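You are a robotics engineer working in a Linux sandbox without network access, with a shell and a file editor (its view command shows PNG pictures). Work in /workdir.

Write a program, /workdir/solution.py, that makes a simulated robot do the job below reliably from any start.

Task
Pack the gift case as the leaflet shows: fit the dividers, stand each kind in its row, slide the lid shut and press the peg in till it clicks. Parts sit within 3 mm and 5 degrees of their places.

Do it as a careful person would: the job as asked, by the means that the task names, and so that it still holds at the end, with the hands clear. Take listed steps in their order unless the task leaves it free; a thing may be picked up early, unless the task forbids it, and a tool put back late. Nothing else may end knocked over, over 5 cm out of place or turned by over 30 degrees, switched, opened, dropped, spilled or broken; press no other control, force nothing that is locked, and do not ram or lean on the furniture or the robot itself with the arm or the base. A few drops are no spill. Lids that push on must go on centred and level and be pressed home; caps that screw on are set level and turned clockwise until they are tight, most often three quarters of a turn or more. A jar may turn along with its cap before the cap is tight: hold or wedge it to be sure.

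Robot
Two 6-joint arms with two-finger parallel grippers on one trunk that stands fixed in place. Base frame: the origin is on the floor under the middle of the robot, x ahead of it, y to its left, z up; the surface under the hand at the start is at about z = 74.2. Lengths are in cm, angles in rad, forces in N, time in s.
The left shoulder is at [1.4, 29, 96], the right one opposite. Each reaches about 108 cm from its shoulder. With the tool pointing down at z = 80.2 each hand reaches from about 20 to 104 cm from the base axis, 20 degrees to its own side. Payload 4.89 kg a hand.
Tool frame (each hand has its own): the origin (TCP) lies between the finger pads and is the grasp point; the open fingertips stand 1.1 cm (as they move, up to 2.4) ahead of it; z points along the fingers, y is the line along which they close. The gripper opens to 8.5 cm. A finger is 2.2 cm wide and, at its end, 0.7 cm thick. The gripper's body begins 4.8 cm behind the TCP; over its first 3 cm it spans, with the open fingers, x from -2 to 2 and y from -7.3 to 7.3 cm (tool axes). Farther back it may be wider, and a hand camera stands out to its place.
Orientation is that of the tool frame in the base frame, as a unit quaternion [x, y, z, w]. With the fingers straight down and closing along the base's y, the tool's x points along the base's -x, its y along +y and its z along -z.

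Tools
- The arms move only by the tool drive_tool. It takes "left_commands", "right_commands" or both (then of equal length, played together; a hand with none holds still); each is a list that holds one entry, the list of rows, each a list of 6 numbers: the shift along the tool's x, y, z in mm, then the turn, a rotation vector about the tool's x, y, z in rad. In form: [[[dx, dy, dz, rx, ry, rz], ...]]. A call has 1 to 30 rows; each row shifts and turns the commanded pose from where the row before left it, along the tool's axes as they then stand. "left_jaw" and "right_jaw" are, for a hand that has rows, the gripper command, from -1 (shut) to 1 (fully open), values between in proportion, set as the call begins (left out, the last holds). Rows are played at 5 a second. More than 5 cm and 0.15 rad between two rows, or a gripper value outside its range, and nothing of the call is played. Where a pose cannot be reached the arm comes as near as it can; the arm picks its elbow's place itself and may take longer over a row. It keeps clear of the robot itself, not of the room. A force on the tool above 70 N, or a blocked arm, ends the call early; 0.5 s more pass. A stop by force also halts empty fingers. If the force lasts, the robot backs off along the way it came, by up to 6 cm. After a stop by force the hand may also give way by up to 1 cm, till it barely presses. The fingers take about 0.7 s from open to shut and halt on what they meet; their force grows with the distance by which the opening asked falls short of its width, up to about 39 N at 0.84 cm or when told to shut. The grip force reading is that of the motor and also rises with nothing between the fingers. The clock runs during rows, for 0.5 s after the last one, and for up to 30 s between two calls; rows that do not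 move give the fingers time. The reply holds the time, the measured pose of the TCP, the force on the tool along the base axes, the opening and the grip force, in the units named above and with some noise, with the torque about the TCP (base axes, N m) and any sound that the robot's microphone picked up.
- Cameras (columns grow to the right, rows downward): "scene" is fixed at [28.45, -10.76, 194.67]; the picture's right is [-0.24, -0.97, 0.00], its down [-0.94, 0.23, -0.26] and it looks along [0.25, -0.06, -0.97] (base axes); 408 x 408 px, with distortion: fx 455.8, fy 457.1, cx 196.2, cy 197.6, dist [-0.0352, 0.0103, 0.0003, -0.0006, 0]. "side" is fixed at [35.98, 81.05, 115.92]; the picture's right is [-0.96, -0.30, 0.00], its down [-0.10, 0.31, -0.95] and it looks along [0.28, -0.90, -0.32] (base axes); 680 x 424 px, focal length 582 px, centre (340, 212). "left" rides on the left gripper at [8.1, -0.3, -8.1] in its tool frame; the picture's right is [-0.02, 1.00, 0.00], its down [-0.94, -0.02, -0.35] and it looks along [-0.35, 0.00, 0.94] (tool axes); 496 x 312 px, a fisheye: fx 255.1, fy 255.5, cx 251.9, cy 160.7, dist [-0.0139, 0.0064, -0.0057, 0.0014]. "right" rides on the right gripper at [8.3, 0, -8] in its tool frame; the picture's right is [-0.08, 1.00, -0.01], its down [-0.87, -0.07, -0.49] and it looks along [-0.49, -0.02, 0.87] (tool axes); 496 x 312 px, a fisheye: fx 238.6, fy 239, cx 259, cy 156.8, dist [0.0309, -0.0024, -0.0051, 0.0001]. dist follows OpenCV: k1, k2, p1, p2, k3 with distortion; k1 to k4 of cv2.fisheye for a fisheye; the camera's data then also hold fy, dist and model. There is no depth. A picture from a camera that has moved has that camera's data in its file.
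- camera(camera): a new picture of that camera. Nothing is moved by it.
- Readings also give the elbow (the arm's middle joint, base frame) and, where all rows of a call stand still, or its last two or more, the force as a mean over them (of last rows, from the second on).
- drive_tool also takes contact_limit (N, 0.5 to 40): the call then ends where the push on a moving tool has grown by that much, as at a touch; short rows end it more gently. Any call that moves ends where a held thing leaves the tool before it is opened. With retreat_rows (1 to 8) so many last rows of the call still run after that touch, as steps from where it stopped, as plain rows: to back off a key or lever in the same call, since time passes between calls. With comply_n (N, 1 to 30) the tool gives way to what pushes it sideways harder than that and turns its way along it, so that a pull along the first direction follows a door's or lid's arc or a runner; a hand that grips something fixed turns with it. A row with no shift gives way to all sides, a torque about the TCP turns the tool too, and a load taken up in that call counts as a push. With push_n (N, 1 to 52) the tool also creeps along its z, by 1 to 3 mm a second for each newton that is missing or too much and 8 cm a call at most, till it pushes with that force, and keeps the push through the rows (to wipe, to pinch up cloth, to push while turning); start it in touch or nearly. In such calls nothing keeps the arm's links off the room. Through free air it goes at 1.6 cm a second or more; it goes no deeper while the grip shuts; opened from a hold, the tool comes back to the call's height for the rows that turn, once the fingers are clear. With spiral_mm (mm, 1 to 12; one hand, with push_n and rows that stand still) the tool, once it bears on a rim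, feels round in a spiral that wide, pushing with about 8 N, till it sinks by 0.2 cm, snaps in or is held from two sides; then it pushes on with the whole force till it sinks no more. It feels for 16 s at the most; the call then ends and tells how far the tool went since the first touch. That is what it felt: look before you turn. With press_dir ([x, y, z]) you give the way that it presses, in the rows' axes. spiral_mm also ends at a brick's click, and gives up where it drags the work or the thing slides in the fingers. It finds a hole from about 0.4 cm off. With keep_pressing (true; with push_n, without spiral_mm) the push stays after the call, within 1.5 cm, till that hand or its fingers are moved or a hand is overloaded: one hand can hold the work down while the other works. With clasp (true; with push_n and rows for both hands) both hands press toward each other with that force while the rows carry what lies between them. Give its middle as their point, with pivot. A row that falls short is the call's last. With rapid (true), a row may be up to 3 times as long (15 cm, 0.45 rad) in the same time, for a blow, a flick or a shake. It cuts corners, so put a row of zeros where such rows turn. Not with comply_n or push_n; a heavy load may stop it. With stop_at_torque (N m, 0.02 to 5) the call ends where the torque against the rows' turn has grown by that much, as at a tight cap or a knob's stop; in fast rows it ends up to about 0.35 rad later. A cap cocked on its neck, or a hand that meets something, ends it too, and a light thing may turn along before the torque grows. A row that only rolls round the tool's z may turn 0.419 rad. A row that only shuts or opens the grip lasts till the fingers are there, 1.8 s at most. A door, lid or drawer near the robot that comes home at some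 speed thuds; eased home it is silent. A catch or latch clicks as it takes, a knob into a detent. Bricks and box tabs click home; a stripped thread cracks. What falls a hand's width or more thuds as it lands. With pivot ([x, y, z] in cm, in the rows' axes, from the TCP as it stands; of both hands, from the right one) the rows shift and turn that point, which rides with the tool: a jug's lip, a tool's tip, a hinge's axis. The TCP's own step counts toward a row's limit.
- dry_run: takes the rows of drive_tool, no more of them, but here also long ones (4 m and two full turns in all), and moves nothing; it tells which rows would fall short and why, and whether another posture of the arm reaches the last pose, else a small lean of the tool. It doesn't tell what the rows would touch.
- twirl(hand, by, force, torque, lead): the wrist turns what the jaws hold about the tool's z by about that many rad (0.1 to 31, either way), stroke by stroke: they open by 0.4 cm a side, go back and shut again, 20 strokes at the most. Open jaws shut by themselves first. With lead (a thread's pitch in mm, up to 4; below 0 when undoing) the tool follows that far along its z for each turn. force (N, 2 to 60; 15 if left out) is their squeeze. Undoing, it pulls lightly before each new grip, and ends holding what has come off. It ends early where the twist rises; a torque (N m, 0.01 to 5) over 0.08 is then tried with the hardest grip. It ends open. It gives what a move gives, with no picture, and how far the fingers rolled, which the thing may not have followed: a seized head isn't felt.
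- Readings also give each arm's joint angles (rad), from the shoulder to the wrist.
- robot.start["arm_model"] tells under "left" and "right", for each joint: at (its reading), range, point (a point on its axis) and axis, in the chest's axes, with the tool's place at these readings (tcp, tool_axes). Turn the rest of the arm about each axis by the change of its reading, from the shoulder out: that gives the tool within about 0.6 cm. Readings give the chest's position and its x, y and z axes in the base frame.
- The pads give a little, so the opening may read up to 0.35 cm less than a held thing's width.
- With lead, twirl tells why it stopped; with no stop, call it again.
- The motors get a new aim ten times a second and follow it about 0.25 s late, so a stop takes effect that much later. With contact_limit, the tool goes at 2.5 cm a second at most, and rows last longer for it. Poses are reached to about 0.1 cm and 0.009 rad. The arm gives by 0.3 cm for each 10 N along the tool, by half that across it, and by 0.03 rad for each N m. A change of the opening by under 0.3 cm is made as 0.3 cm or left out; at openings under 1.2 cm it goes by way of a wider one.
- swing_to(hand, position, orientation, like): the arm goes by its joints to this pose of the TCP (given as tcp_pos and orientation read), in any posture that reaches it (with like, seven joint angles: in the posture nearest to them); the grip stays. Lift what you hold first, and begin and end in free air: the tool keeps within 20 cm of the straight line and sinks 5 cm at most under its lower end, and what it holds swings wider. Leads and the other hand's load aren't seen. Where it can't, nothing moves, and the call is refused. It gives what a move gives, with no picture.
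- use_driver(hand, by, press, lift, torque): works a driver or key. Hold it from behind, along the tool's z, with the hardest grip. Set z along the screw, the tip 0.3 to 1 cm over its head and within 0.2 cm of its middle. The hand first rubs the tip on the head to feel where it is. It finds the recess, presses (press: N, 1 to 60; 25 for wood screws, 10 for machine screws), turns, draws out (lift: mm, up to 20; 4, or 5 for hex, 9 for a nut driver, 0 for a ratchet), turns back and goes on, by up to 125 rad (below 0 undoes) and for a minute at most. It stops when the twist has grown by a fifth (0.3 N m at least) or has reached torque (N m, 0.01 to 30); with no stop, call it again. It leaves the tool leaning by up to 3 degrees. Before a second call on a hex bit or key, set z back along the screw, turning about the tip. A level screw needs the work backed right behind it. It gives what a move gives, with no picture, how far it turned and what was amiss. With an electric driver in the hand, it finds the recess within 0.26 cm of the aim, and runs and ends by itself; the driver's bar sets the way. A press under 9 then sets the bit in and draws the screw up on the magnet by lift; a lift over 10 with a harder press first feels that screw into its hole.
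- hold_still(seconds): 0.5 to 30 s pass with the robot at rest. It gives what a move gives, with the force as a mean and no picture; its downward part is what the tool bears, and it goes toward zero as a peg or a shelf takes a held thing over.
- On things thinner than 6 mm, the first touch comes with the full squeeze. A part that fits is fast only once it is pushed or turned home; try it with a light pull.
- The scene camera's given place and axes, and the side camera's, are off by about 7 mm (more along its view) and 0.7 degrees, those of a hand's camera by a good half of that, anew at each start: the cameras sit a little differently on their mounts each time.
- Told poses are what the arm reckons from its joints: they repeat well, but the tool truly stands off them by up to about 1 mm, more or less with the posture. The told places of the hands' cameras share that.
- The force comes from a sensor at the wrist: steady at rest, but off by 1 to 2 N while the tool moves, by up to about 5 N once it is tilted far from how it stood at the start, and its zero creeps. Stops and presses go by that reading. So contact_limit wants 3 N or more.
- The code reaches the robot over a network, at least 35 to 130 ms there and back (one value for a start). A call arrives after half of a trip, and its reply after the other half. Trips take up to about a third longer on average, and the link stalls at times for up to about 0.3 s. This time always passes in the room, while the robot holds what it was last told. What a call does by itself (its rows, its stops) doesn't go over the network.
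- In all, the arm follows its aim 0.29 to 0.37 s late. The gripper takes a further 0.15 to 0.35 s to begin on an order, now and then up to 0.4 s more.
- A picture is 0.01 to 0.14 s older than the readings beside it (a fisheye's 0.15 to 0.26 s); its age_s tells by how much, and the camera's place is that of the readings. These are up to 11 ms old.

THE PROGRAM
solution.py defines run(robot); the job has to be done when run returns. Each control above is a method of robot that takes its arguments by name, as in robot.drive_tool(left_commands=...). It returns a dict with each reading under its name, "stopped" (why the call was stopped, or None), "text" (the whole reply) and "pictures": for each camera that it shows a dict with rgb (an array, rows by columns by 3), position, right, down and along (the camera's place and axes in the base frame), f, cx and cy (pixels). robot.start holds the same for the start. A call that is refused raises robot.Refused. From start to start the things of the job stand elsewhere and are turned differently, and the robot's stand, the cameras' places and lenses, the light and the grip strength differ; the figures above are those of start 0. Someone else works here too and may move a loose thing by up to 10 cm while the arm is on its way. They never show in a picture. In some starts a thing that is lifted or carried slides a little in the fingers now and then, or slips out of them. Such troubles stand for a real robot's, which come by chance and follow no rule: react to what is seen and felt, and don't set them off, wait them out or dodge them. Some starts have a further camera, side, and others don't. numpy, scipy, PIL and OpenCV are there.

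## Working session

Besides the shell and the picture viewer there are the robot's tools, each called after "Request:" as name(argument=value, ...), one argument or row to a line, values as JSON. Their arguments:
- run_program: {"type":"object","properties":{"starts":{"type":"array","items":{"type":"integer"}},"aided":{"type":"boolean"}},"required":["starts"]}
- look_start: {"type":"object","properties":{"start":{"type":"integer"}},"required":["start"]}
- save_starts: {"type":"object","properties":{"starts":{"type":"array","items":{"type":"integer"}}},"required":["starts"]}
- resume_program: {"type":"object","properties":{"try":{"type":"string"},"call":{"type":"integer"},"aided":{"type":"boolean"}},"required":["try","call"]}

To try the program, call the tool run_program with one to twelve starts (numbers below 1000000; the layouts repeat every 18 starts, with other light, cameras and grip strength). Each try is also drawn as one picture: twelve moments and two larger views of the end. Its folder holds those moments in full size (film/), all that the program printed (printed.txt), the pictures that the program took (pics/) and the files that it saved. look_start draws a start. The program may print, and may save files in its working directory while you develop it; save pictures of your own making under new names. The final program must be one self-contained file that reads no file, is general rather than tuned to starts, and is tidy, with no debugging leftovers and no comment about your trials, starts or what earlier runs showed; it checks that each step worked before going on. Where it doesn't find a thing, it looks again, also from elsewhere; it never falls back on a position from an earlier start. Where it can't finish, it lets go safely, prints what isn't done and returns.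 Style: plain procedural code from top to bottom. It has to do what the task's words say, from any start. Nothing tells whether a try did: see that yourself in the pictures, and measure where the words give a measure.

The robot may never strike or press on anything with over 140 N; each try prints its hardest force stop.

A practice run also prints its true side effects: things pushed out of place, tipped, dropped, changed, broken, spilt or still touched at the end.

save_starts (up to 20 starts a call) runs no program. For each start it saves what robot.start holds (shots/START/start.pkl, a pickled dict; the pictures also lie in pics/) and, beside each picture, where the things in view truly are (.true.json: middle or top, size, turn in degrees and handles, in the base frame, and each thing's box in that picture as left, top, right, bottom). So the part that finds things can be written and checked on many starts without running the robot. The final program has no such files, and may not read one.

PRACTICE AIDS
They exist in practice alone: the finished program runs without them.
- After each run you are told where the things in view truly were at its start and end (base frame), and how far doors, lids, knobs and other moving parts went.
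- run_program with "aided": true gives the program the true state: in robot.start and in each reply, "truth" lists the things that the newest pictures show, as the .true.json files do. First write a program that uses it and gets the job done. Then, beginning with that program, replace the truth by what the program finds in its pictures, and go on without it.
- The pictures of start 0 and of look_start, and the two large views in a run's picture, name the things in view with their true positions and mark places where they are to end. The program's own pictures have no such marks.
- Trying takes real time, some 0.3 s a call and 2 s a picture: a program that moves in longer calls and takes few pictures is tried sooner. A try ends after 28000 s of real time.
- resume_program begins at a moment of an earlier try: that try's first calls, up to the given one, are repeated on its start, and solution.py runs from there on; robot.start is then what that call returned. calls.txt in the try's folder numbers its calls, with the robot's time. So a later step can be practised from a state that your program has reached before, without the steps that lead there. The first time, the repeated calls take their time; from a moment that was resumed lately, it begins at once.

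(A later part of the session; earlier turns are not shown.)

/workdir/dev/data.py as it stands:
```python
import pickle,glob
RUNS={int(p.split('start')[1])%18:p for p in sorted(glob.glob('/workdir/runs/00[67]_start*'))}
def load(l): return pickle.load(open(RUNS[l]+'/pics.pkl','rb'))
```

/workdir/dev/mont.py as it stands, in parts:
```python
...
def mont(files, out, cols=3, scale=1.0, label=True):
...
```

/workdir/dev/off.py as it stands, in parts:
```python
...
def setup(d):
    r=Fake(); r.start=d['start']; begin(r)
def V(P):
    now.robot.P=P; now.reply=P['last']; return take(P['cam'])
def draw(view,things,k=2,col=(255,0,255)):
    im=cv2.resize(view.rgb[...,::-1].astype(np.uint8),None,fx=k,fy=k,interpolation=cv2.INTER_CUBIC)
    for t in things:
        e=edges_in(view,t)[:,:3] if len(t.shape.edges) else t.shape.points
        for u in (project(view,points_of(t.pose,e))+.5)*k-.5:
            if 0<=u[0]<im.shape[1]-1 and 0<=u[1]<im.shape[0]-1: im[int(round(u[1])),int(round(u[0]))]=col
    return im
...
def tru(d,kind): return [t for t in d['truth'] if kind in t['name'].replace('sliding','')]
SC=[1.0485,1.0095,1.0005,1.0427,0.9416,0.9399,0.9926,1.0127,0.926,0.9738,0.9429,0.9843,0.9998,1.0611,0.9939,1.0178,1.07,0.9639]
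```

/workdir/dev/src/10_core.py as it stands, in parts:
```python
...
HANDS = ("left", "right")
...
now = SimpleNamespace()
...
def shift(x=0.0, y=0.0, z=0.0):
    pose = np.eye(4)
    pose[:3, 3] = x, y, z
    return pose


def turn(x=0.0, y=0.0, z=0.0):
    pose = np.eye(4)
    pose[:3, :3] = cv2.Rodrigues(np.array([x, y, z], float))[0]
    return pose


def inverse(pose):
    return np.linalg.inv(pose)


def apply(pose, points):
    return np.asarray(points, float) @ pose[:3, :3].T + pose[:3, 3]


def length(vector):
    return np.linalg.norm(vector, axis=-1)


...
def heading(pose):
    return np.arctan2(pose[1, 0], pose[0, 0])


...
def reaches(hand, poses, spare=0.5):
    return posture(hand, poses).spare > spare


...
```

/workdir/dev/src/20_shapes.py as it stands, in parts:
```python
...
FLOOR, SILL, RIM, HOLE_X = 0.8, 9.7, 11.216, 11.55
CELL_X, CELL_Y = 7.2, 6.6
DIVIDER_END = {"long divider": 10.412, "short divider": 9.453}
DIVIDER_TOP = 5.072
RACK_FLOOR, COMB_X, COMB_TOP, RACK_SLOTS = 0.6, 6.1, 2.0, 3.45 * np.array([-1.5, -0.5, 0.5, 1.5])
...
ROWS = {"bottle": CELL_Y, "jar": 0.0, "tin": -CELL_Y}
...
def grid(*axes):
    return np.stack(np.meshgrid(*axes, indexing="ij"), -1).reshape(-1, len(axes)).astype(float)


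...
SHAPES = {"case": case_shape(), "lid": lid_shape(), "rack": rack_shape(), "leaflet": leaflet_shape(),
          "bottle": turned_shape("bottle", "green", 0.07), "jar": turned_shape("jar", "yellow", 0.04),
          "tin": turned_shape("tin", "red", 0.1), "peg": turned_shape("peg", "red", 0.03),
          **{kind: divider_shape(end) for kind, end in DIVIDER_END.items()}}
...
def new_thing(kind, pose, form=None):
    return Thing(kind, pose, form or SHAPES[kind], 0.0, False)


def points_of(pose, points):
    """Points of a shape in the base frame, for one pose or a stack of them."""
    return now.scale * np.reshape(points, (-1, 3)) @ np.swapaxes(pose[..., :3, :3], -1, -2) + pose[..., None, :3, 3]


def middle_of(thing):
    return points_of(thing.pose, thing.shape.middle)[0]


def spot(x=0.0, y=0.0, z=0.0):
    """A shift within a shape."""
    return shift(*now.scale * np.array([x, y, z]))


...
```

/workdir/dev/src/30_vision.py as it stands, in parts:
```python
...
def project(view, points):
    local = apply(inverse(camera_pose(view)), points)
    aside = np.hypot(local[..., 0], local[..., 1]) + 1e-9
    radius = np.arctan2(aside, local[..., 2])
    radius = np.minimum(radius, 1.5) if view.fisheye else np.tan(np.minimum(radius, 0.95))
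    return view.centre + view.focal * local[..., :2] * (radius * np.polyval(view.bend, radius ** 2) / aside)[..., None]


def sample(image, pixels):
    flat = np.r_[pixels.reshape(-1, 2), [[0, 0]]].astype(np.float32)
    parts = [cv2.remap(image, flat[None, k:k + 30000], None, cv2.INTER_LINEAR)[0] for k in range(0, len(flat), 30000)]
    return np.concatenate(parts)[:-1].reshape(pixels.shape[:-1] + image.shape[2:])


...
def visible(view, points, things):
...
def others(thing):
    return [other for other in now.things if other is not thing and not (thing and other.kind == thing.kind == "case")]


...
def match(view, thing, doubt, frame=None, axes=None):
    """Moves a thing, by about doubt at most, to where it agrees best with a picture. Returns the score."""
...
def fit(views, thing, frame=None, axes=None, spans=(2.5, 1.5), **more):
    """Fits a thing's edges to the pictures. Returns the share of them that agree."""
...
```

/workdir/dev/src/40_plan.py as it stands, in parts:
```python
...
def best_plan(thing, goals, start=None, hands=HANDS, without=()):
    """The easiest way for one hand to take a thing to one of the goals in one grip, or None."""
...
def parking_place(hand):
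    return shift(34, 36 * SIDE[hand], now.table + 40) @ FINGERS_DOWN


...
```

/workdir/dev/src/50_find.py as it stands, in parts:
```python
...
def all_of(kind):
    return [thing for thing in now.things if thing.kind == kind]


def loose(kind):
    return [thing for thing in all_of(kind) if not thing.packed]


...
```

View /workdir/v/leaf.png

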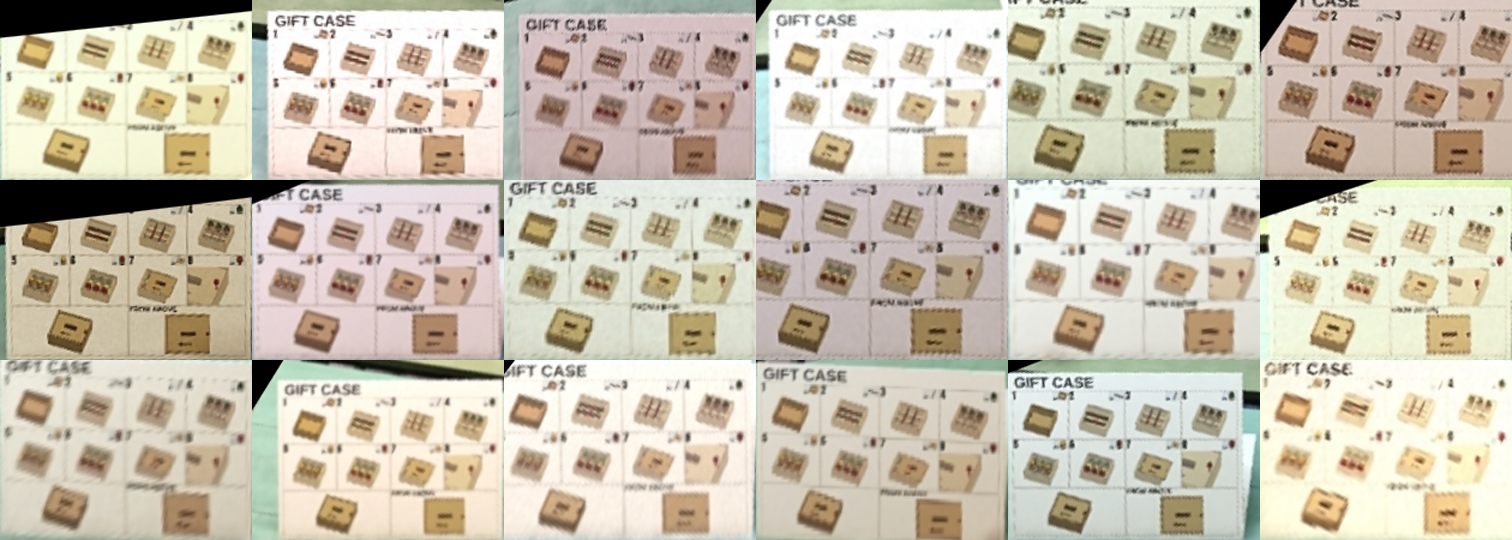

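```bash
cd /workdir && cat > dev/t12.py <<'E'
exec(open('/workdir/dev/off.py').read())
import pickle
def world(l):
    d=load(l); setup(d); now.scale=SC[l]
    fix,things,edges=pickle.load(open(f'dev/sv{l}.pkl','rb')); now.camera_fix=fix; now.table_edges=edges
    now.things=[new_thing(k,p) for k,p in things if k in ('case','lid','leaflet','rack','peg')]
    now.case=all_of('case')[0]; now.table=now.case.pose[2,3]
    for k in list(ROWS)+list(DIVIDER_END):
        for t in tru(d,k):
            now.things.append(new_thing(k,shift(*t['centre'][:2],now.table+(RACK_FLOOR*now.scale if k in DIVIDER_END else 0))@turn(z=np.radians(t['yaw']))))
    now.aim={h:parking_place(h) for h in HANDS}
    return d
def seats(kind):
    if kind=='long divider': return [spot(0,y,FLOOR) for y in (-3.3,3.3)]
    if kind=='short divider': return [spot(x,0,FLOOR)@turn(z=np.pi/2) for x in (-3.6,3.6)]
    if kind in ROWS: return [spot(x,ROWS[kind],FLOOR) for x in (-CELL_X,CELL_X,0)]
    if kind=='lid': return [spot(.95,0,9.78)]
    return [spot(HOLE_X,0,9.3)]
if __name__=='__main__':
  for l in map(int,sys.argv[1:]):
    world(l); t0=time.time(); out=[]
    for kind in list(DIVIDER_END)+list(ROWS)+['lid','peg']:
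        s=kind[:2]+':'
        for seat in seats(kind):
            goal=now.case.pose@seat
            ps=[(best_plan(t,[goal]),t) for t in loose(kind)]
            ok=[(p,t) for p,t in ps if p]
            if ok:
                p,t=min(ok,key=lambda a:a[0].cost); s+='%s%.0f '%(p.hand[0],p.cost)
                if kind=='lid': s+='(start %d) '%reaches(p.hand,goal@spot(24)@p.final_hold)
            else:
                t=ps[0][1]
                s+='[pick %s place %s] '%(''.join(h[0] for h in HANDS if best_plan(t,[t.pose],hands=[h])),''.join(h[0] for h in HANDS if best_plan(t,[goal],goal,hands=[h])))
            t.pose=goal; t.packed=True
        out.append(s)
    print(l,'case(%.0f,%.0f,%.0f)'%(*now.case.pose[:2,3],np.degrees(heading(now.case.pose))),*out,'%.0fs'%(time.time()-t0),flush=True)
E
(python3 dev/t12.py 0 1 2 3 4 5 6 7 8 > v/a.txt & python3 dev/t12.py 9 10 11 12 13 14 15 16 17 > v/b.txt; wait); cat v/a.txt v/b.txt
```

```text
0 case(69,-19,-174) lo:r1 r1  sh:r1 l1  bo:r1 r1 r1  ja:r0 r0 r1  ti:r4 l4 l1  li:r1 (start 1)  pe:r3  33s
1 case(68,7,-89) lo:l1 l1  sh:l1 l1  bo:l1 l1 r1  ja:l1 r1 l1  ti:l4 r4 l1  li:r1 (start 1)  pe:r3  29s
2 case(74,-7,-90) lo:l1 l1  sh:l1 l1  bo:r1 r1 l1  ja:r1 r1 l1  ti:r4 r4 l1  li:r1 (start 1)  pe:[pick lr place lr]  32s
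3 case(76,-2,-83) lo:l1 l2  sh:l1 l1  bo:l1 r1 r1  ja:l1 r1 r1  ti:l4 r4 r1  li:r1 (start 1)  pe:r3  30s
4 case(73,10,-86) lo:l2 l2  sh:l1 l1  bo:l1 l1 l1  ja:l1 r1 l1  ti:l4 r4 l2  li:r1 (start 1)  pe:r3  25s
5 case(79,-14,175) lo:l2 l2  sh:l4 l2  bo:r1 r1 r1  ja:r1 r0 l1  ti:r4 r4 [pick l place lr]  li:r3 (start 1)  pe:r3  22s
6 case(74,-5,-97) lo:l1 l1  sh:l1 l1  bo:r1 r1 r1  ja:r1 r1 r1  ti:l4 l4 l1  li:r1 (start 1)  pe:r3  32s
7 case(77,-13,-76) lo:l1 l2  sh:l2 l3  bo:r1 r1 r1  ja:r1 r1 r1  ti:r4 r4 r1  li:r1 (start 1)  pe:r3  31s
8 case(67,1,-98) lo:l2 l2  sh:l1 l1  bo:l1 l1 l1  ja:r1 l1 l1  ti:r4 r4 l1  li:r1 (start 1)  pe:r3  29s
9 case(89,7,16) lo:l2 l2  sh:l2 l3  bo:l2 l3 r3  ja:l1 l1 l1  ti:r5 [pick lr place ] l2  li:r2 (start 0)  pe:r6  21s
10 case(67,-41,-126) lo:r2 r2  sh:r1 r1  bo:r1 r1 r1  ja:r1 r1 r1  ti:r4 r5 r3  li:r1 (start 1)  pe:[pick r place lr]  15s
11 case(69,1,-80) lo:l1 l1  sh:l1 l1  bo:l1 r1 l1  ja:l1 r1 l1  ti:r4 r4 l1  li:r3 (start 1)  pe:[pick  place lr]  32s
12 case(81,8,111) lo:l1 l1  sh:l1 l1  bo:l1 l1 l1  ja:l1 l1 l1  ti:l4 l4 r2  li:[pick r place lr]  pe:r3  25s
13 case(80,-11,-114) lo:l2 [pick l place r]  sh:[pick  place lr] [pick  place lr]  bo:r1 r1 r2  ja:r1 r1 r1  ti:l5 r4 l1  li:r1 (start 1)  pe:r3  22s
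14 case(65,6,-109) lo:l1 l1  sh:l1 l1  bo:l1 r1 r1  ja:l1 r1 l1  ti:l4 l4 l1  li:r1 (start 1)  pe:r3  32s
15 case(83,-15,-3) lo:[pick lr place r] l4  sh:[pick  place lr] [pick  place r]  bo:r1 r2 l2  ja:r0 r1 r1  ti:r4 r4 r1  li:r2 (start 0)  pe:r4  25s
16 case(77,-5,-97) lo:l2 l2  sh:l1 l3  bo:r1 r1 l1  ja:r1 r1 r1  ti:l4 r3 r3  li:r1 (start 1)  pe:r3  23s
17 case(61,15,-71) lo:l1 l2  sh:l1 l1  bo:l1 l1 l0  ja:l1 l1 r1  ti:l4 l4 l1  li:l2 (start 1)  pe:r3  23s
```

```bash
cd /workdir && cat dev/t10.py | head -60; python3 - <<'E'
import pickle
d=pickle.load(open('runs/008_start0/pics.pkl','rb'))
print(d['pics'][3]['last'].keys()); print(d['pics'][3]['truth'][0]); print(d['start'].keys())
E
```

```text
exec(open('/workdir/dev/off.py').read())
import pickle
C=pickle.load(open('dev/cal.pkl','rb')); ims={k:[] for k in TURNED}
for l in range(18):
    d=load(l); setup(d); pose,now.scale,_=C[l]; now.table=pose[2,3]; now.camera_fix,T,now.table_edges=pickle.load(open(f'dev/sv{l}.pkl','rb')); now.things=[new_thing(*t) for t in T]; s='%2d'%l
    V(d['pics'][0])
    for P in d['pics']:
        if P['tag'] in TURNED and P['cam']=='right':
            v=V(P); t=min([t for t in now.things if t.kind==P['tag']],key=lambda t:length((middle_of(t)-tool('right')[:3,3])[:2])); p=t.pose; now.things.remove(t)
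            r=[]
            for k in ([t.kind]+[k for k in ROWS if k!=t.kind!='peg']):
                u=new_thing(k,p); r.append((match(v,u,1.2),fit([v],u),u))
            t=r[0][2]; now.things.append(t); e=min(length((middle_of(t)-T['centre'])[:2]) for T in tru(d,t.kind))
            s+=' | %s %.2f %.2f e%.2f'%(t.kind,*r[0][:2],e)+(' other %.2f %.2f'%max(x[:2] for x in r[1:]) if r[1:] else '')
            ims[t.kind].append(crop(v,[t],middle_of(t)+[0,0,1.5*(t.kind!='peg')],*((50,4) if t.kind=='peg' else (100,2))))
    print(s)
mont(sum([v[:16:2] for v in ims.values()],[]),'v/a.png',8)
dict_keys(['stopped', 'time', 'left_tcp_pos', 'left_orientation', 'left_wrist_force', 'left_mean force', 'left_torque', 'left_width', 'left_grip_force', 'left_joint angles', 'left_elbow', 'right_tcp_pos', 'right_orientation', 'right_wrist_force', 'right_mean force', 'right_torque', 'right_width', 'right_grip_force', 'right_joint angles', 'right_elbow', 'chest position', 'chest axes'])
{'name': 'pine gift case', 'centre': [68.7, -19.2, 80.1], 'size': [25.5, 22.9, 11.8], 'yaw': -174.0, 'tilt': 0, 'foot_top_z': [74.2, 86.0]}
dict_keys(['stopped', 'text', 'time', 'left_tcp_pos', 'left_orientation', 'left_wrist_force', 'left_torque', 'left_width', 'left_grip_force', 'left_joint angles', 'left_elbow', 'right_tcp_pos', 'right_orientation', 'right_wrist_force', 'right_torque', 'right_width', 'right_grip_force', 'right_joint angles', 'right_elbow', 'chest position', 'chest axes', 'truth', 'arm_model'])
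```

```bash
cd /workdir && cat > dev/t13.py <<'E'
exec(open('/workdir/dev/off.py').read())
ims=[]
for l in (1,4,11):
    d=load(l)
    ims+=[np.asarray(P['rgb'])[...,::-1].astype(np.uint8) for P in d['pics'] if P['tag'].startswith('rack')][:2]
mont(ims,'v/a.png',2,1.0)
E
python3 dev/t13.py
```

```text
(no output)
```

View /workdir/v/a.png

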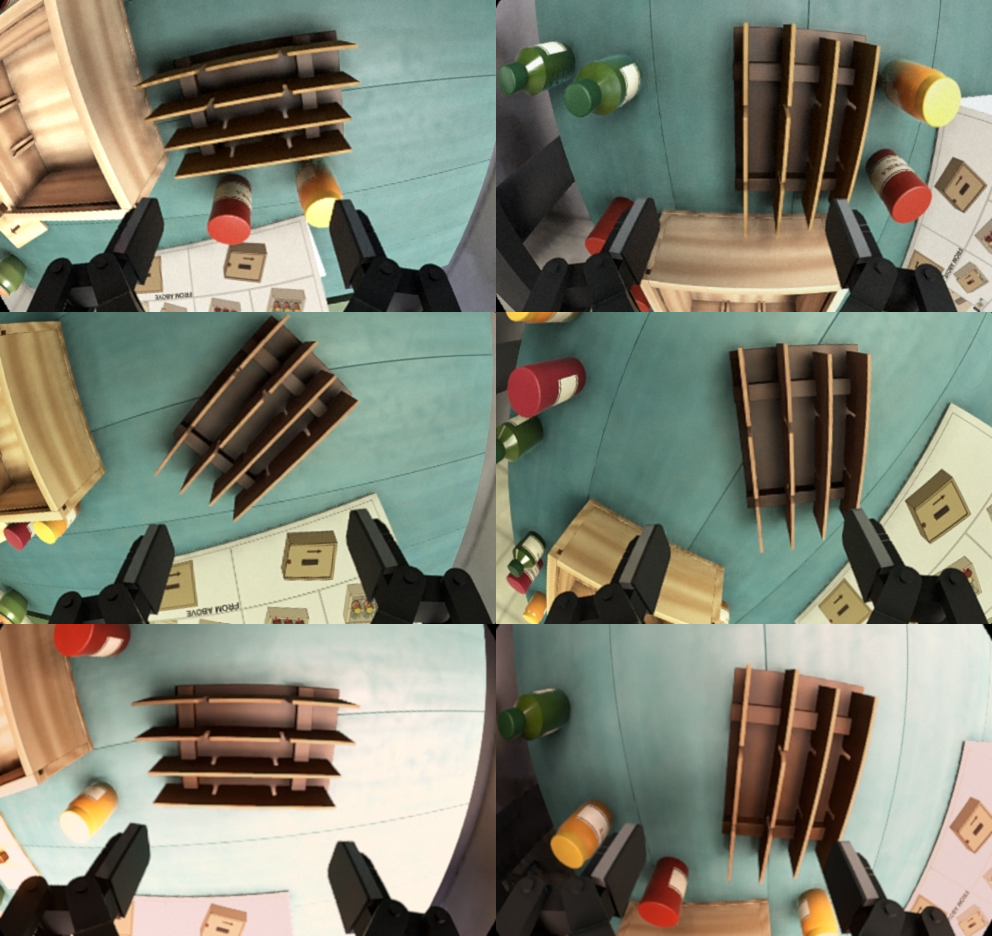

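```bash
cd /workdir && cat > dev/src/55_locate.py <<'E'


def guises(thing):
    """What a thing may turn out to be at a closer look: kinds and poses."""
    for family in (ROWS, DIVIDER_END):
        if thing.kind in family:
            return [(kind, thing.pose) for kind in family]
    about = shift(*middle_of(thing))
    return [(thing.kind, about @ turn(z=yaw) @ inverse(about) @ thing.pose) for yaw in (0, np.pi)]


def locate(view, thing, doubt=1.2):
    """Measures a thing in a hand's picture. Returns whether it is where it was thought to be."""
    trials = [(SEEN_FROM.get(thing.kind, 1.5), thing.kind, thing.pose)]
    for kind, pose in guises(thing):
        thing.kind, thing.shape, thing.pose = kind, SHAPES[kind], pose
        score = match(view, thing, doubt) + fit([view], thing)
        trials.append((score, kind, thing.pose))
    best = max(trials, key=lambda trial: trial[0])
    thing.score, thing.kind, thing.pose = best
    thing.shape = SHAPES[thing.kind]
    now.trials = trials
    return best is not trials[0]
SEEN_FROM = {"long divider": 0.5, "short divider": 0.5}
E
cat > dev/t13.py <<'E'
exec(open('/workdir/dev/off.py').read())
import pickle
C=pickle.load(open('dev/cal.pkl','rb')); ims=[]
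for l in range(18):
    d=load(l); setup(d); pose,now.scale,_=C[l]; now.table=pose[2,3]; now.camera_fix,T,now.table_edges=pickle.load(open(f'dev/sv{l}.pkl','rb'))
    V(d['pics'][0])
    for P in d['pics']:
        if P['tag'].startswith('rack'):
            now.things=[new_thing(*t) for t in T]; rack=all_of('rack')[0]; s='%2d %-5s %s'%(l,P['tag'],P['cam'][0])
            D=[new_thing("long divider", rack.pose @ spot(0, y, RACK_FLOOR)) for y in RACK_SLOTS]; now.things+=D
            v=V(P)
            for t in D:
                ok=locate(v,t); u=min(tru(d,'divider'),key=lambda u:length(middle_of(t)-u['centre']))
                e=apply(inverse(t.pose),u['centre'])
                s+=' | %s%s %.2f/%.2f %5.2f %5.2f'%(t.kind[0],'' if t.kind==u['name'] else '!!',now.trials[1][0],now.trials[2][0],e[0],e[1])
            print(s); ims.append(draw(v,D,2))
mont(ims[:4],'v/a.png',2,0.8)
E
python3 dev/t13.py
```

```text
 0 rack  l | s 1.86/2.21 -0.06 -0.01 | s 1.94/2.30 -0.06  0.02 | l 2.12/1.97 -0.05  0.07 | l 2.05/1.99 -0.14  0.08
 0 rack1 l | s 2.23/2.23 -0.08 -0.11 | s 1.96/2.33 -0.06 -0.06 | l 2.20/2.06 -0.04  0.01 | s!! 2.17/2.26  0.62  0.03
 1 rack  l | s 2.06/2.28 -0.05  0.03 | s 2.00/2.27 -0.04 -0.05 | s!! 2.11/2.12 -1.03 -0.03 | s!! 2.08/2.11 -1.04 -0.01
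 1 rack1 l | l!! 2.29/2.29  0.93  0.07 | s 1.98/2.29 -0.01 -0.02 | s!! 2.13/2.17 -1.04 -0.02 | s!! 2.12/2.25 -0.21  0.01
 2 rack  l | s 1.49/1.82 -0.12  0.02 | s 1.73/2.08 -0.06 -0.04 | l 1.91/1.76 -0.03  0.00 | l 1.84/1.68 -0.13 -0.00
 2 rack1 l | l!! 2.17/2.17  0.84 -0.01 | s 1.97/2.30 -0.05 -0.06 | l 2.16/1.93 -0.02 -0.02 | s!! 2.06/2.17  0.56 -0.03
 3 rack  l | s 1.52/1.85 -0.05  0.08 | s 1.76/2.10 -0.01  0.03 | l 1.87/1.74 -0.08  0.08 | l 1.89/1.82 -0.08  0.05
 3 rack1 l | s 2.15/2.17 -0.11  0.09 | s 1.94/2.32 -0.05  0.06 | l 2.19/2.05 -0.13  0.10 | l 2.17/2.16 -0.11  0.08
 4 rack  l | s 1.87/2.20 -0.08  0.12 | s 2.00/2.30 -0.03  0.11 | l 2.15/1.92 -0.03  0.02 | s!! 2.00/2.19  0.63  0.01
 4 rack1 l | l!! 2.22/2.19  0.79  0.13 | s 2.08/2.30 -0.06  0.11 | l 2.18/2.00 -0.09  0.03 | s!! 2.04/2.16  0.77  0.03
 5 rack  l | s 1.63/1.89  0.02 -0.05 | s 1.95/2.21 -0.02 -0.07 | s!! 1.64/1.89 -0.84 -0.07 | s!! 1.55/1.82 -0.92  0.02
 5 rack1 l | s 2.01/2.23 -0.04 -0.04 | s 1.98/2.29 -0.07 -0.06 | l 2.19/2.07 -0.00 -0.08 | s!! 2.20/2.22 -0.78  0.01
 6 rack  l | s 1.94/2.24  0.01 -0.04 | s 1.98/2.31 -0.04 -0.05 | l 2.15/1.98  0.00 -0.02 | l 2.05/1.93 -0.05 -0.10
 6 rack1 l | s 2.03/2.26 -0.05 -0.01 | s 2.00/2.28 -0.10 -0.01 | l 2.13/1.86 -0.06  0.02 | s!! 2.24/2.26  0.16 -0.07
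 7 rack  l | s 1.86/2.21  0.02  0.05 | s 1.94/2.30  0.01  0.04 | l 2.10/1.90 -0.06 -0.01 | l 2.03/1.95 -0.09 -0.01
 7 rack1 l | s 2.19/2.21  0.02  0.06 | s 2.16/2.16 -0.51  0.06 | l 2.21/2.08 -0.04  0.01 | s!! 2.17/2.23  0.19  0.01
 8 rack  l | s 1.51/1.70 -0.05  0.08 | s 1.89/2.14  1.03  0.11 | s!! 2.07/2.07  1.00  0.03 | s!! 1.89/2.09  0.96  0.03
 8 rack1 l | s 2.00/2.09 -0.02  0.15 | s 2.08/2.17 -0.66  0.14 | s!! 1.82/2.09 -0.78  0.03 | s!! 2.04/2.13  1.04  0.03
 9 rack  l | s 1.48/1.69  0.02  0.14 | s 1.86/2.21  0.06  0.07 | l 2.00/2.00  0.09 -0.02 | s!! 1.88/2.00  0.37  0.00
 9 rack1 l | l!! 2.10/2.03  0.90  0.15 | s 2.01/2.21 -0.58  0.07 | l 2.13/2.11  0.01 -0.03 | s!! 2.11/2.17  0.16 -0.01
10 rack  l | s 1.80/2.12 -0.14 -0.02 | s 1.91/2.25 -0.07 -0.01 | l 2.11/1.90 -0.13  0.00 | l 2.14/1.93 -0.12 -0.04
10 rack1 l | s 2.05/2.24 -0.13  0.01 | s 1.93/2.33 -0.04  0.04 | l 2.20/2.00 -0.11  0.05 | l 2.20/1.97 -0.06  0.01
11 rack  l | s 1.32/1.56  0.11  0.00 | s 1.77/2.09  0.08 -0.05 | s!! 1.79/1.87  0.96 -0.03 | l 1.72/1.69  0.14  0.01
11 rack1 l | s 1.73/1.96 -0.00 -0.01 | s 1.94/2.29 -0.02 -0.07 | l 2.12/2.04 -0.01 -0.04 | s!! 2.04/2.16  0.86  0.00
12 rack  l | s 1.71/2.23  0.02 -0.01 | s 1.96/2.31 -0.06 -0.04 | l 2.15/2.12  0.03  0.04 | l 2.11/2.05 -0.05  0.02
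12 rack1 l | s 2.21/2.22  0.08 -0.02 | s 2.00/2.31  0.04 -0.05 | l 2.22/2.10  0.10  0.01 | l 2.27/2.22  0.29 -0.00
13 rack  l | s 1.30/1.55  0.11 -0.10 | s 1.61/1.93  0.07 -0.03 | l 1.84/1.70  0.08  0.06 | l 1.81/1.71  0.09  0.03
13 rack1 l | s 2.07/2.14  0.15 -0.07 | s 2.02/2.28  0.10 -0.02 | l 2.16/1.89  0.03  0.05 | s!! 2.24/2.25  0.17  0.02
14 rack  l | s 1.75/2.10  0.07  0.09 | s 1.88/2.24  0.03 -0.01 | l 2.00/1.88  0.03  0.04 | l 1.96/1.91  0.00 -0.05
14 rack1 l | l!! 2.16/2.16  1.97  0.09 | s 1.98/2.30  0.12  0.00 | l 2.15/2.07  0.08  0.04 | l 2.20/2.10 -0.38 -0.04
15 rack  l | s 1.92/2.04 -0.05  0.05 | s 1.92/2.22 -0.07  0.03 | l 2.08/1.91 -0.01  0.03 | l 2.14/1.96 -0.07  0.01
15 rack1 l | l!! 2.19/2.19  0.87  0.03 | s 2.02/2.31 -0.05  0.02 | l 2.19/2.02 -0.00  0.01 | s!! 2.21/2.27  0.66 -0.01
16 rack  l | s 1.81/2.15  0.04  0.01 | s 1.95/2.29  0.09 -0.07 | l 2.02/1.96  0.09 -0.05 | s!! 1.81/2.03 -1.12 -0.04
16 rack1 l | l!! 2.19/2.19  1.04  0.15 | s 2.14/2.31  0.05  0.04 | l 2.20/2.10  0.09  0.03 | l 2.22/2.18 -3.14  0.02
17 rack  l | s 1.86/2.13 -0.04  0.01 | s 1.90/2.13 -0.02 -0.21 | l 2.08/1.95 -0.00 -0.13 | l 2.05/2.01 -0.11 -0.12
17 rack1 l | s 2.00/2.18  0.01  0.25 | s 1.96/2.20 -0.02  0.01 | l 2.13/2.11  0.03  0.09 | l 2.20/2.19  0.24  0.07
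```

```bash
cd /workdir && cat > dev/t13.py <<'E'
exec(open('/workdir/dev/off.py').read())
import pickle
C=pickle.load(open('dev/cal.pkl','rb')); ims=[]
for l in range(18):
    d=load(l); setup(d); pose,now.scale,_=C[l]; now.table=pose[2,3]; now.camera_fix,T,now.table_edges=pickle.load(open(f'dev/sv{l}.pkl','rb'))
    V(d['pics'][0])
    for P in d['pics']:
        if P['tag']=='rack':
            now.things=[new_thing(*t) for t in T]; rack=all_of('rack')[0]
            v=V(P)
            pts=points_of(rack.pose,grid(np.arange(-7,7,.08),np.arange(-13,13,.08),[5.67])[:,[1,0,2]])
            ims.append(sample(v.rgb,project(v,pts)).reshape(175,325,3)[...,::-1].astype(np.uint8))
mont(ims,'v/a.png',4,1)
E
python3 dev/t13.py
```

```text
(no output)
```

View /workdir/v/a.png

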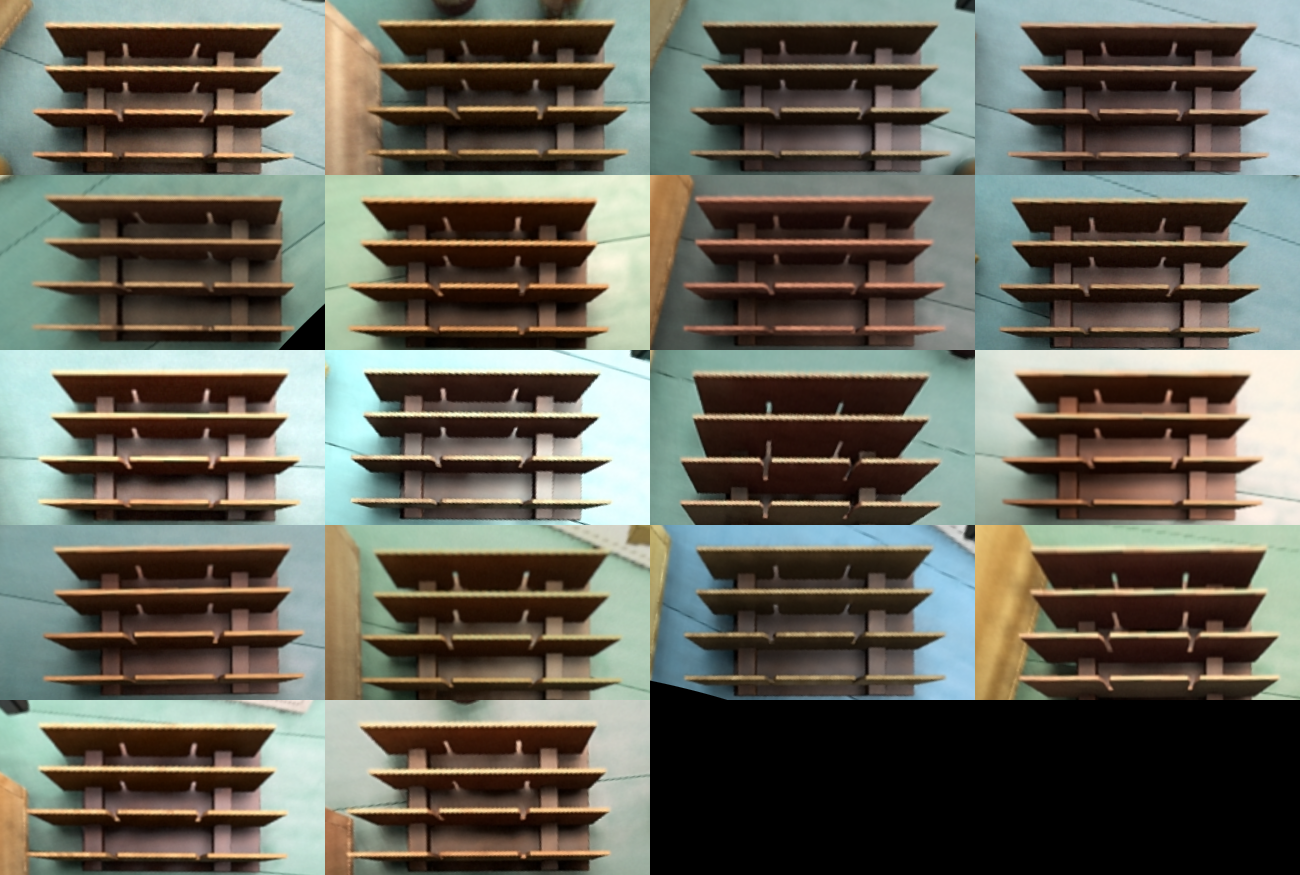

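```bash
cd /workdir && cat > dev/src/55_locate.py <<'E'


def guises(thing):
    """What a thing may turn out to be at a closer look: kinds and poses."""
    if thing.kind in ROWS:
        return [(kind, thing.pose) for kind in ROWS]
    about = shift(*middle_of(thing))
    return [(thing.kind, about @ turn(z=yaw) @ inverse(about) @ thing.pose) for yaw in (0, np.pi)]


def find_ends(view, divider):
    """Follows a divider's top edge to both ends: they tell its kind and its middle."""
    along = np.arange(-280, 281) * 0.05
    points = points_of(divider.pose, grid(along, [-0.4, 0, 0.4], [DIVIDER_TOP]))
    colours = sample(cv2.GaussianBlur(view.rgb, (0, 0), 0.7), project(view, points)).reshape(-1, 3, 3)
    ridge = length(np.diff(colours, axis=1)).min(1)
    evidence = (np.minimum(ridge / np.median(ridge[abs(abs(along) - 8) < 1]), 1) - 0.5) * visible(view, points[1::3], others(divider))
    _, divider.kind, middle = max((evidence[abs(along - middle) < end].sum(), kind, middle)
                                  for kind, end in DIVIDER_END.items() for middle in along[abs(along) < 3])
    divider.shape, divider.pose = SHAPES[divider.kind], divider.pose @ spot(middle)
    return _/ (40*DIVIDER_END[divider.kind])*2
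E
cat > dev/t13.py <<'E'
exec(open('/workdir/dev/off.py').read())
import pickle
C=pickle.load(open('dev/cal.pkl','rb')); ims=[]
for l in range(18):
    d=load(l); setup(d); pose,now.scale,_=C[l]; now.table=pose[2,3]; now.camera_fix,T,now.table_edges=pickle.load(open(f'dev/sv{l}.pkl','rb'))
    V(d['pics'][0])
    for P in d['pics']:
        if P['tag']=='rack':
            now.things=[new_thing(*t) for t in T]; rack=all_of('rack')[0]; s='%2d'%(l)
            D=[new_thing("short divider", rack.pose @ spot(0, y, RACK_FLOOR)) for y in RACK_SLOTS]; now.things+=D
            v=V(P)
            for t in D:
                sc=match(v,t,1.2,t.pose,(1,5))+fit([v],t,t.pose,(1,5)); q=find_ends(v,t); u=min(tru(d,'divider'),key=lambda u:length(middle_of(t)-u['centre']))
                e=apply(inverse(t.pose),u['centre']); fit([v],t,t.pose,spans=(1.5,)); e2=apply(inverse(t.pose),u['centre'])
                s+=' | %s%s %.1f %.2f %5.2f %5.2f'%(t.kind[0],'' if t.kind==u['name'] else '!!',sc,q,e[0],e2[0])
            print(s)
E
python3 dev/t13.py
```

```text
 0 | s 2.2 0.88 -0.02 -0.06 | s 2.3 0.88 -0.03 -0.06 | l 1.8 0.78 -0.04 -0.05 | l 1.9 0.73 -0.08 -0.14
 1 | s 1.9 0.92 -0.03 -0.04 | s 1.9 0.92 -0.08 -0.04 | s!! 2.0 0.73 -0.37 -0.50 | s!! 2.0 0.70 -0.01 -0.08
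 2 | s 1.4 0.95 -0.12 -0.12 | s 1.7 0.90 -0.01 -0.06 | l 1.6 0.80 -0.05 -0.03 | l 1.7 0.77 -0.13 -0.12
 3 | s 1.8 0.98 -0.09 -0.05 | s 2.1 0.92 -0.01 -0.01 | l 1.6 0.86 -0.05 -0.08 | l 1.7 0.78 -0.08 -0.08
 4 | s 2.1 0.96 -0.06 -0.08 | s 2.3 0.92  0.01 -0.03 | l 1.9 0.77 -0.03 -0.04 | l 2.1 0.72 -0.47 -0.69
 5 | s 1.4 0.95  0.02  0.03 | s 1.8 0.92 -0.22 -0.04 | l 1.9 0.77  0.01  0.05 | l 1.9 0.71  0.00  0.01
 6 | s 2.2 0.88  0.10  0.02 | s 2.3 0.91 -0.05 -0.04 | l 1.8 0.77 -0.02  0.00 | l 1.9 0.68  0.01 -0.04
 7 | s 1.8 0.96  0.02  0.02 | s 1.8 0.93  0.02  0.01 | l 1.8 0.70 -0.06 -0.06 | l 1.9 0.59 -0.06 -0.06
 8 | s 1.7 0.90 -0.02 -0.03 | s 2.0 0.92  0.07  0.06 | l 2.1 0.78  0.12  0.05 | l 2.1 0.73  0.06 -0.00
 9 | s 1.6 0.86  0.10  0.10 | s 2.1 0.94  0.15  0.15 | l 1.9 0.65  0.15  0.09 | l 1.9 0.59  0.13  0.13
10 | s 2.0 0.78 -0.10 -0.14 | s 2.0 0.76 -0.04 -0.07 | l 1.7 0.77 -0.11 -0.13 | s!! 1.8 0.73  0.59  0.78
11 | s 1.4 0.80  0.07  0.11 | s 1.9 0.91  0.09  0.08 | l 1.7 0.71  0.06  0.02 | l 1.8 0.79  0.13  0.12
12 | s 1.9 0.98  0.07  0.01 | s 2.0 0.91 -0.04 -0.05 | l 2.1 0.80  0.01  0.03 | l 2.1 0.73 -0.01 -0.05
13 | s 1.2 0.98 -0.24  0.01 | s 1.6 0.95  0.12  0.07 | l 1.5 0.84  0.15  0.09 | l 1.6 0.68  0.16  0.09
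14 | s 2.0 0.95  0.05  0.04 | s 2.2 0.91 -0.01  0.02 | l 1.7 0.81  0.01  0.02 | l 1.9 0.80 -0.00 -0.00
15 | s 1.7 0.71 -0.17 -0.09 | s 1.7 0.89  0.04 -0.06 | s!! 1.9 0.76  0.96  0.96 | s!! 2.0 0.78  0.82  0.88
16 | s 1.8 0.96  0.01  0.04 | s 1.9 0.90  0.10  0.09 | l 1.9 0.77  0.14  0.11 | l 2.0 0.73  0.04 -0.03
17 | s 1.7 0.95 -0.08 -0.05 | s 2.1 0.91 -0.03 -0.01 | s!! 1.9 0.85  0.62  1.08 | l 2.0 0.73  0.06 -0.11
```

```bash
cd /workdir && cat > dev/t13.py <<'E'
exec(open('/workdir/dev/off.py').read())
import pickle
C=pickle.load(open('dev/cal.pkl','rb')); S=[]
for l in range(18):
    d=load(l); setup(d); pose,now.scale,_=C[l]; now.table=pose[2,3]; now.camera_fix,T,now.table_edges=pickle.load(open(f'dev/sv{l}.pkl','rb'))
    V(d['pics'][0])
    for P in d['pics']:
        if P['tag']=='rack':
            now.things=[new_thing(*t) for t in T]; rack=all_of('rack')[0]; s='%2d'%(l)
            D=[new_thing("short divider", rack.pose @ spot(0, y, RACK_FLOOR)) for y in RACK_SLOTS]; now.things+=D
            v=V(P)
            for t in D:
                sc=match(v,t,1.2,t.pose,(1,5))+fit([v],t,t.pose,(1,5)); u=min(tru(d,'divider'),key=lambda u:length(middle_of(t)-u['centre']))
                e=apply(inverse(t.pose),u['centre'])
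                along = np.arange(-280, 281) * 0.05
                points = points_of(t.pose, grid(along, np.arange(-8,9)*.1, [DIVIDER_TOP]))
                S.append((l,u['name'],e[0]/now.scale,sample(cv2.GaussianBlur(v.rgb, (0, 0), 0.7), project(v, points)).reshape(-1, 17, 3),visible(v,points[8::17],others(t))))
pickle.dump(S,open('dev/strips.pkl','wb'))
E
python3 dev/t13.py; cat > dev/t14.py <<'E'
exec(open('/workdir/dev/off.py').read())
import pickle
S=pickle.load(open('dev/strips.pkl','rb')); along = np.arange(-280, 281) * 0.05
for mode in ('min','mean','max'):
 for ch in (0,.5,.7):
  for th in (.3,.4,.5):
    E=[];bad=0
    for l,name,x,c,vis in S:
        c=c[:,[4,8,12]]; c=c-ch*c.mean(-1,keepdims=True)
        r=getattr(np,mode)(length(np.diff(c,axis=1)),axis=1)
        ev=(np.minimum(r/np.median(r[abs(abs(along)-8)<1]),2*th)-th)*vis
        _,k,m=max((ev[abs(along-m)<e].sum(),k,m) for k,e in DIVIDER_END.items() for m in along[abs(along)<3])
        bad+=k!=name; E.append(abs(m-x))
    print(mode,ch,th,bad,'%.3f'%np.mean(E),np.sort(E)[-4:])
E
python3 dev/t14.py
```

```text
min 0 0.3 1 0.076 [0.16 0.17 0.33 0.53]
min 0 0.4 5 0.097 [0.37 0.53 0.63 0.94]
min 0 0.5 6 0.116 [0.63 0.64 0.8  0.94]
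min 0.5 0.3 1 0.070 [0.15 0.16 0.17 0.53]
min 0.5 0.4 1 0.075 [0.15 0.16 0.17 0.96]
min 0.5 0.5 2 0.069 [0.15 0.15 0.16 0.57]
min 0.7 0.3 1 0.076 [0.15 0.16 0.17 0.91]
min 0.7 0.4 1 0.078 [0.15 0.16 0.17 0.96]
min 0.7 0.5 1 0.068 [0.15 0.16 0.17 0.21]
mean 0 0.3 0 0.069 [0.15 0.16 0.27 0.28]
mean 0 0.4 3 0.074 [0.27 0.28 0.3  0.33]
mean 0 0.5 12 0.105 [0.42 0.58 0.6  0.64]
mean 0.5 0.3 0 0.063 [0.15 0.16 0.18 0.22]
mean 0.5 0.4 0 0.064 [0.16 0.16 0.18 0.22]
mean 0.5 0.5 2 0.070 [0.18 0.21 0.21 0.47]
mean 0.7 0.3 0 0.063 [0.15 0.15 0.16 0.17]
mean 0.7 0.4 0 0.064 [0.15 0.15 0.16 0.17]
mean 0.7 0.5 0 0.065 [0.15 0.16 0.16 0.17]
max 0 0.3 4 0.073 [0.2  0.28 0.28 0.32]
max 0 0.4 10 0.099 [0.28 0.32 0.52 1.15]
max 0 0.5 19 0.115 [0.52 0.58 0.6  0.64]
max 0.5 0.3 0 0.065 [0.16 0.16 0.23 0.27]
max 0.5 0.4 0 0.066 [0.16 0.16 0.23 0.27]
max 0.5 0.5 5 0.073 [0.21 0.23 0.27 0.43]
max 0.7 0.3 1 0.077 [0.15 0.16 0.17 1.01]
max 0.7 0.4 1 0.079 [0.15 0.16 0.17 1.11]
max 0.7 0.5 0 0.067 [0.15 0.16 0.17 0.21]
```

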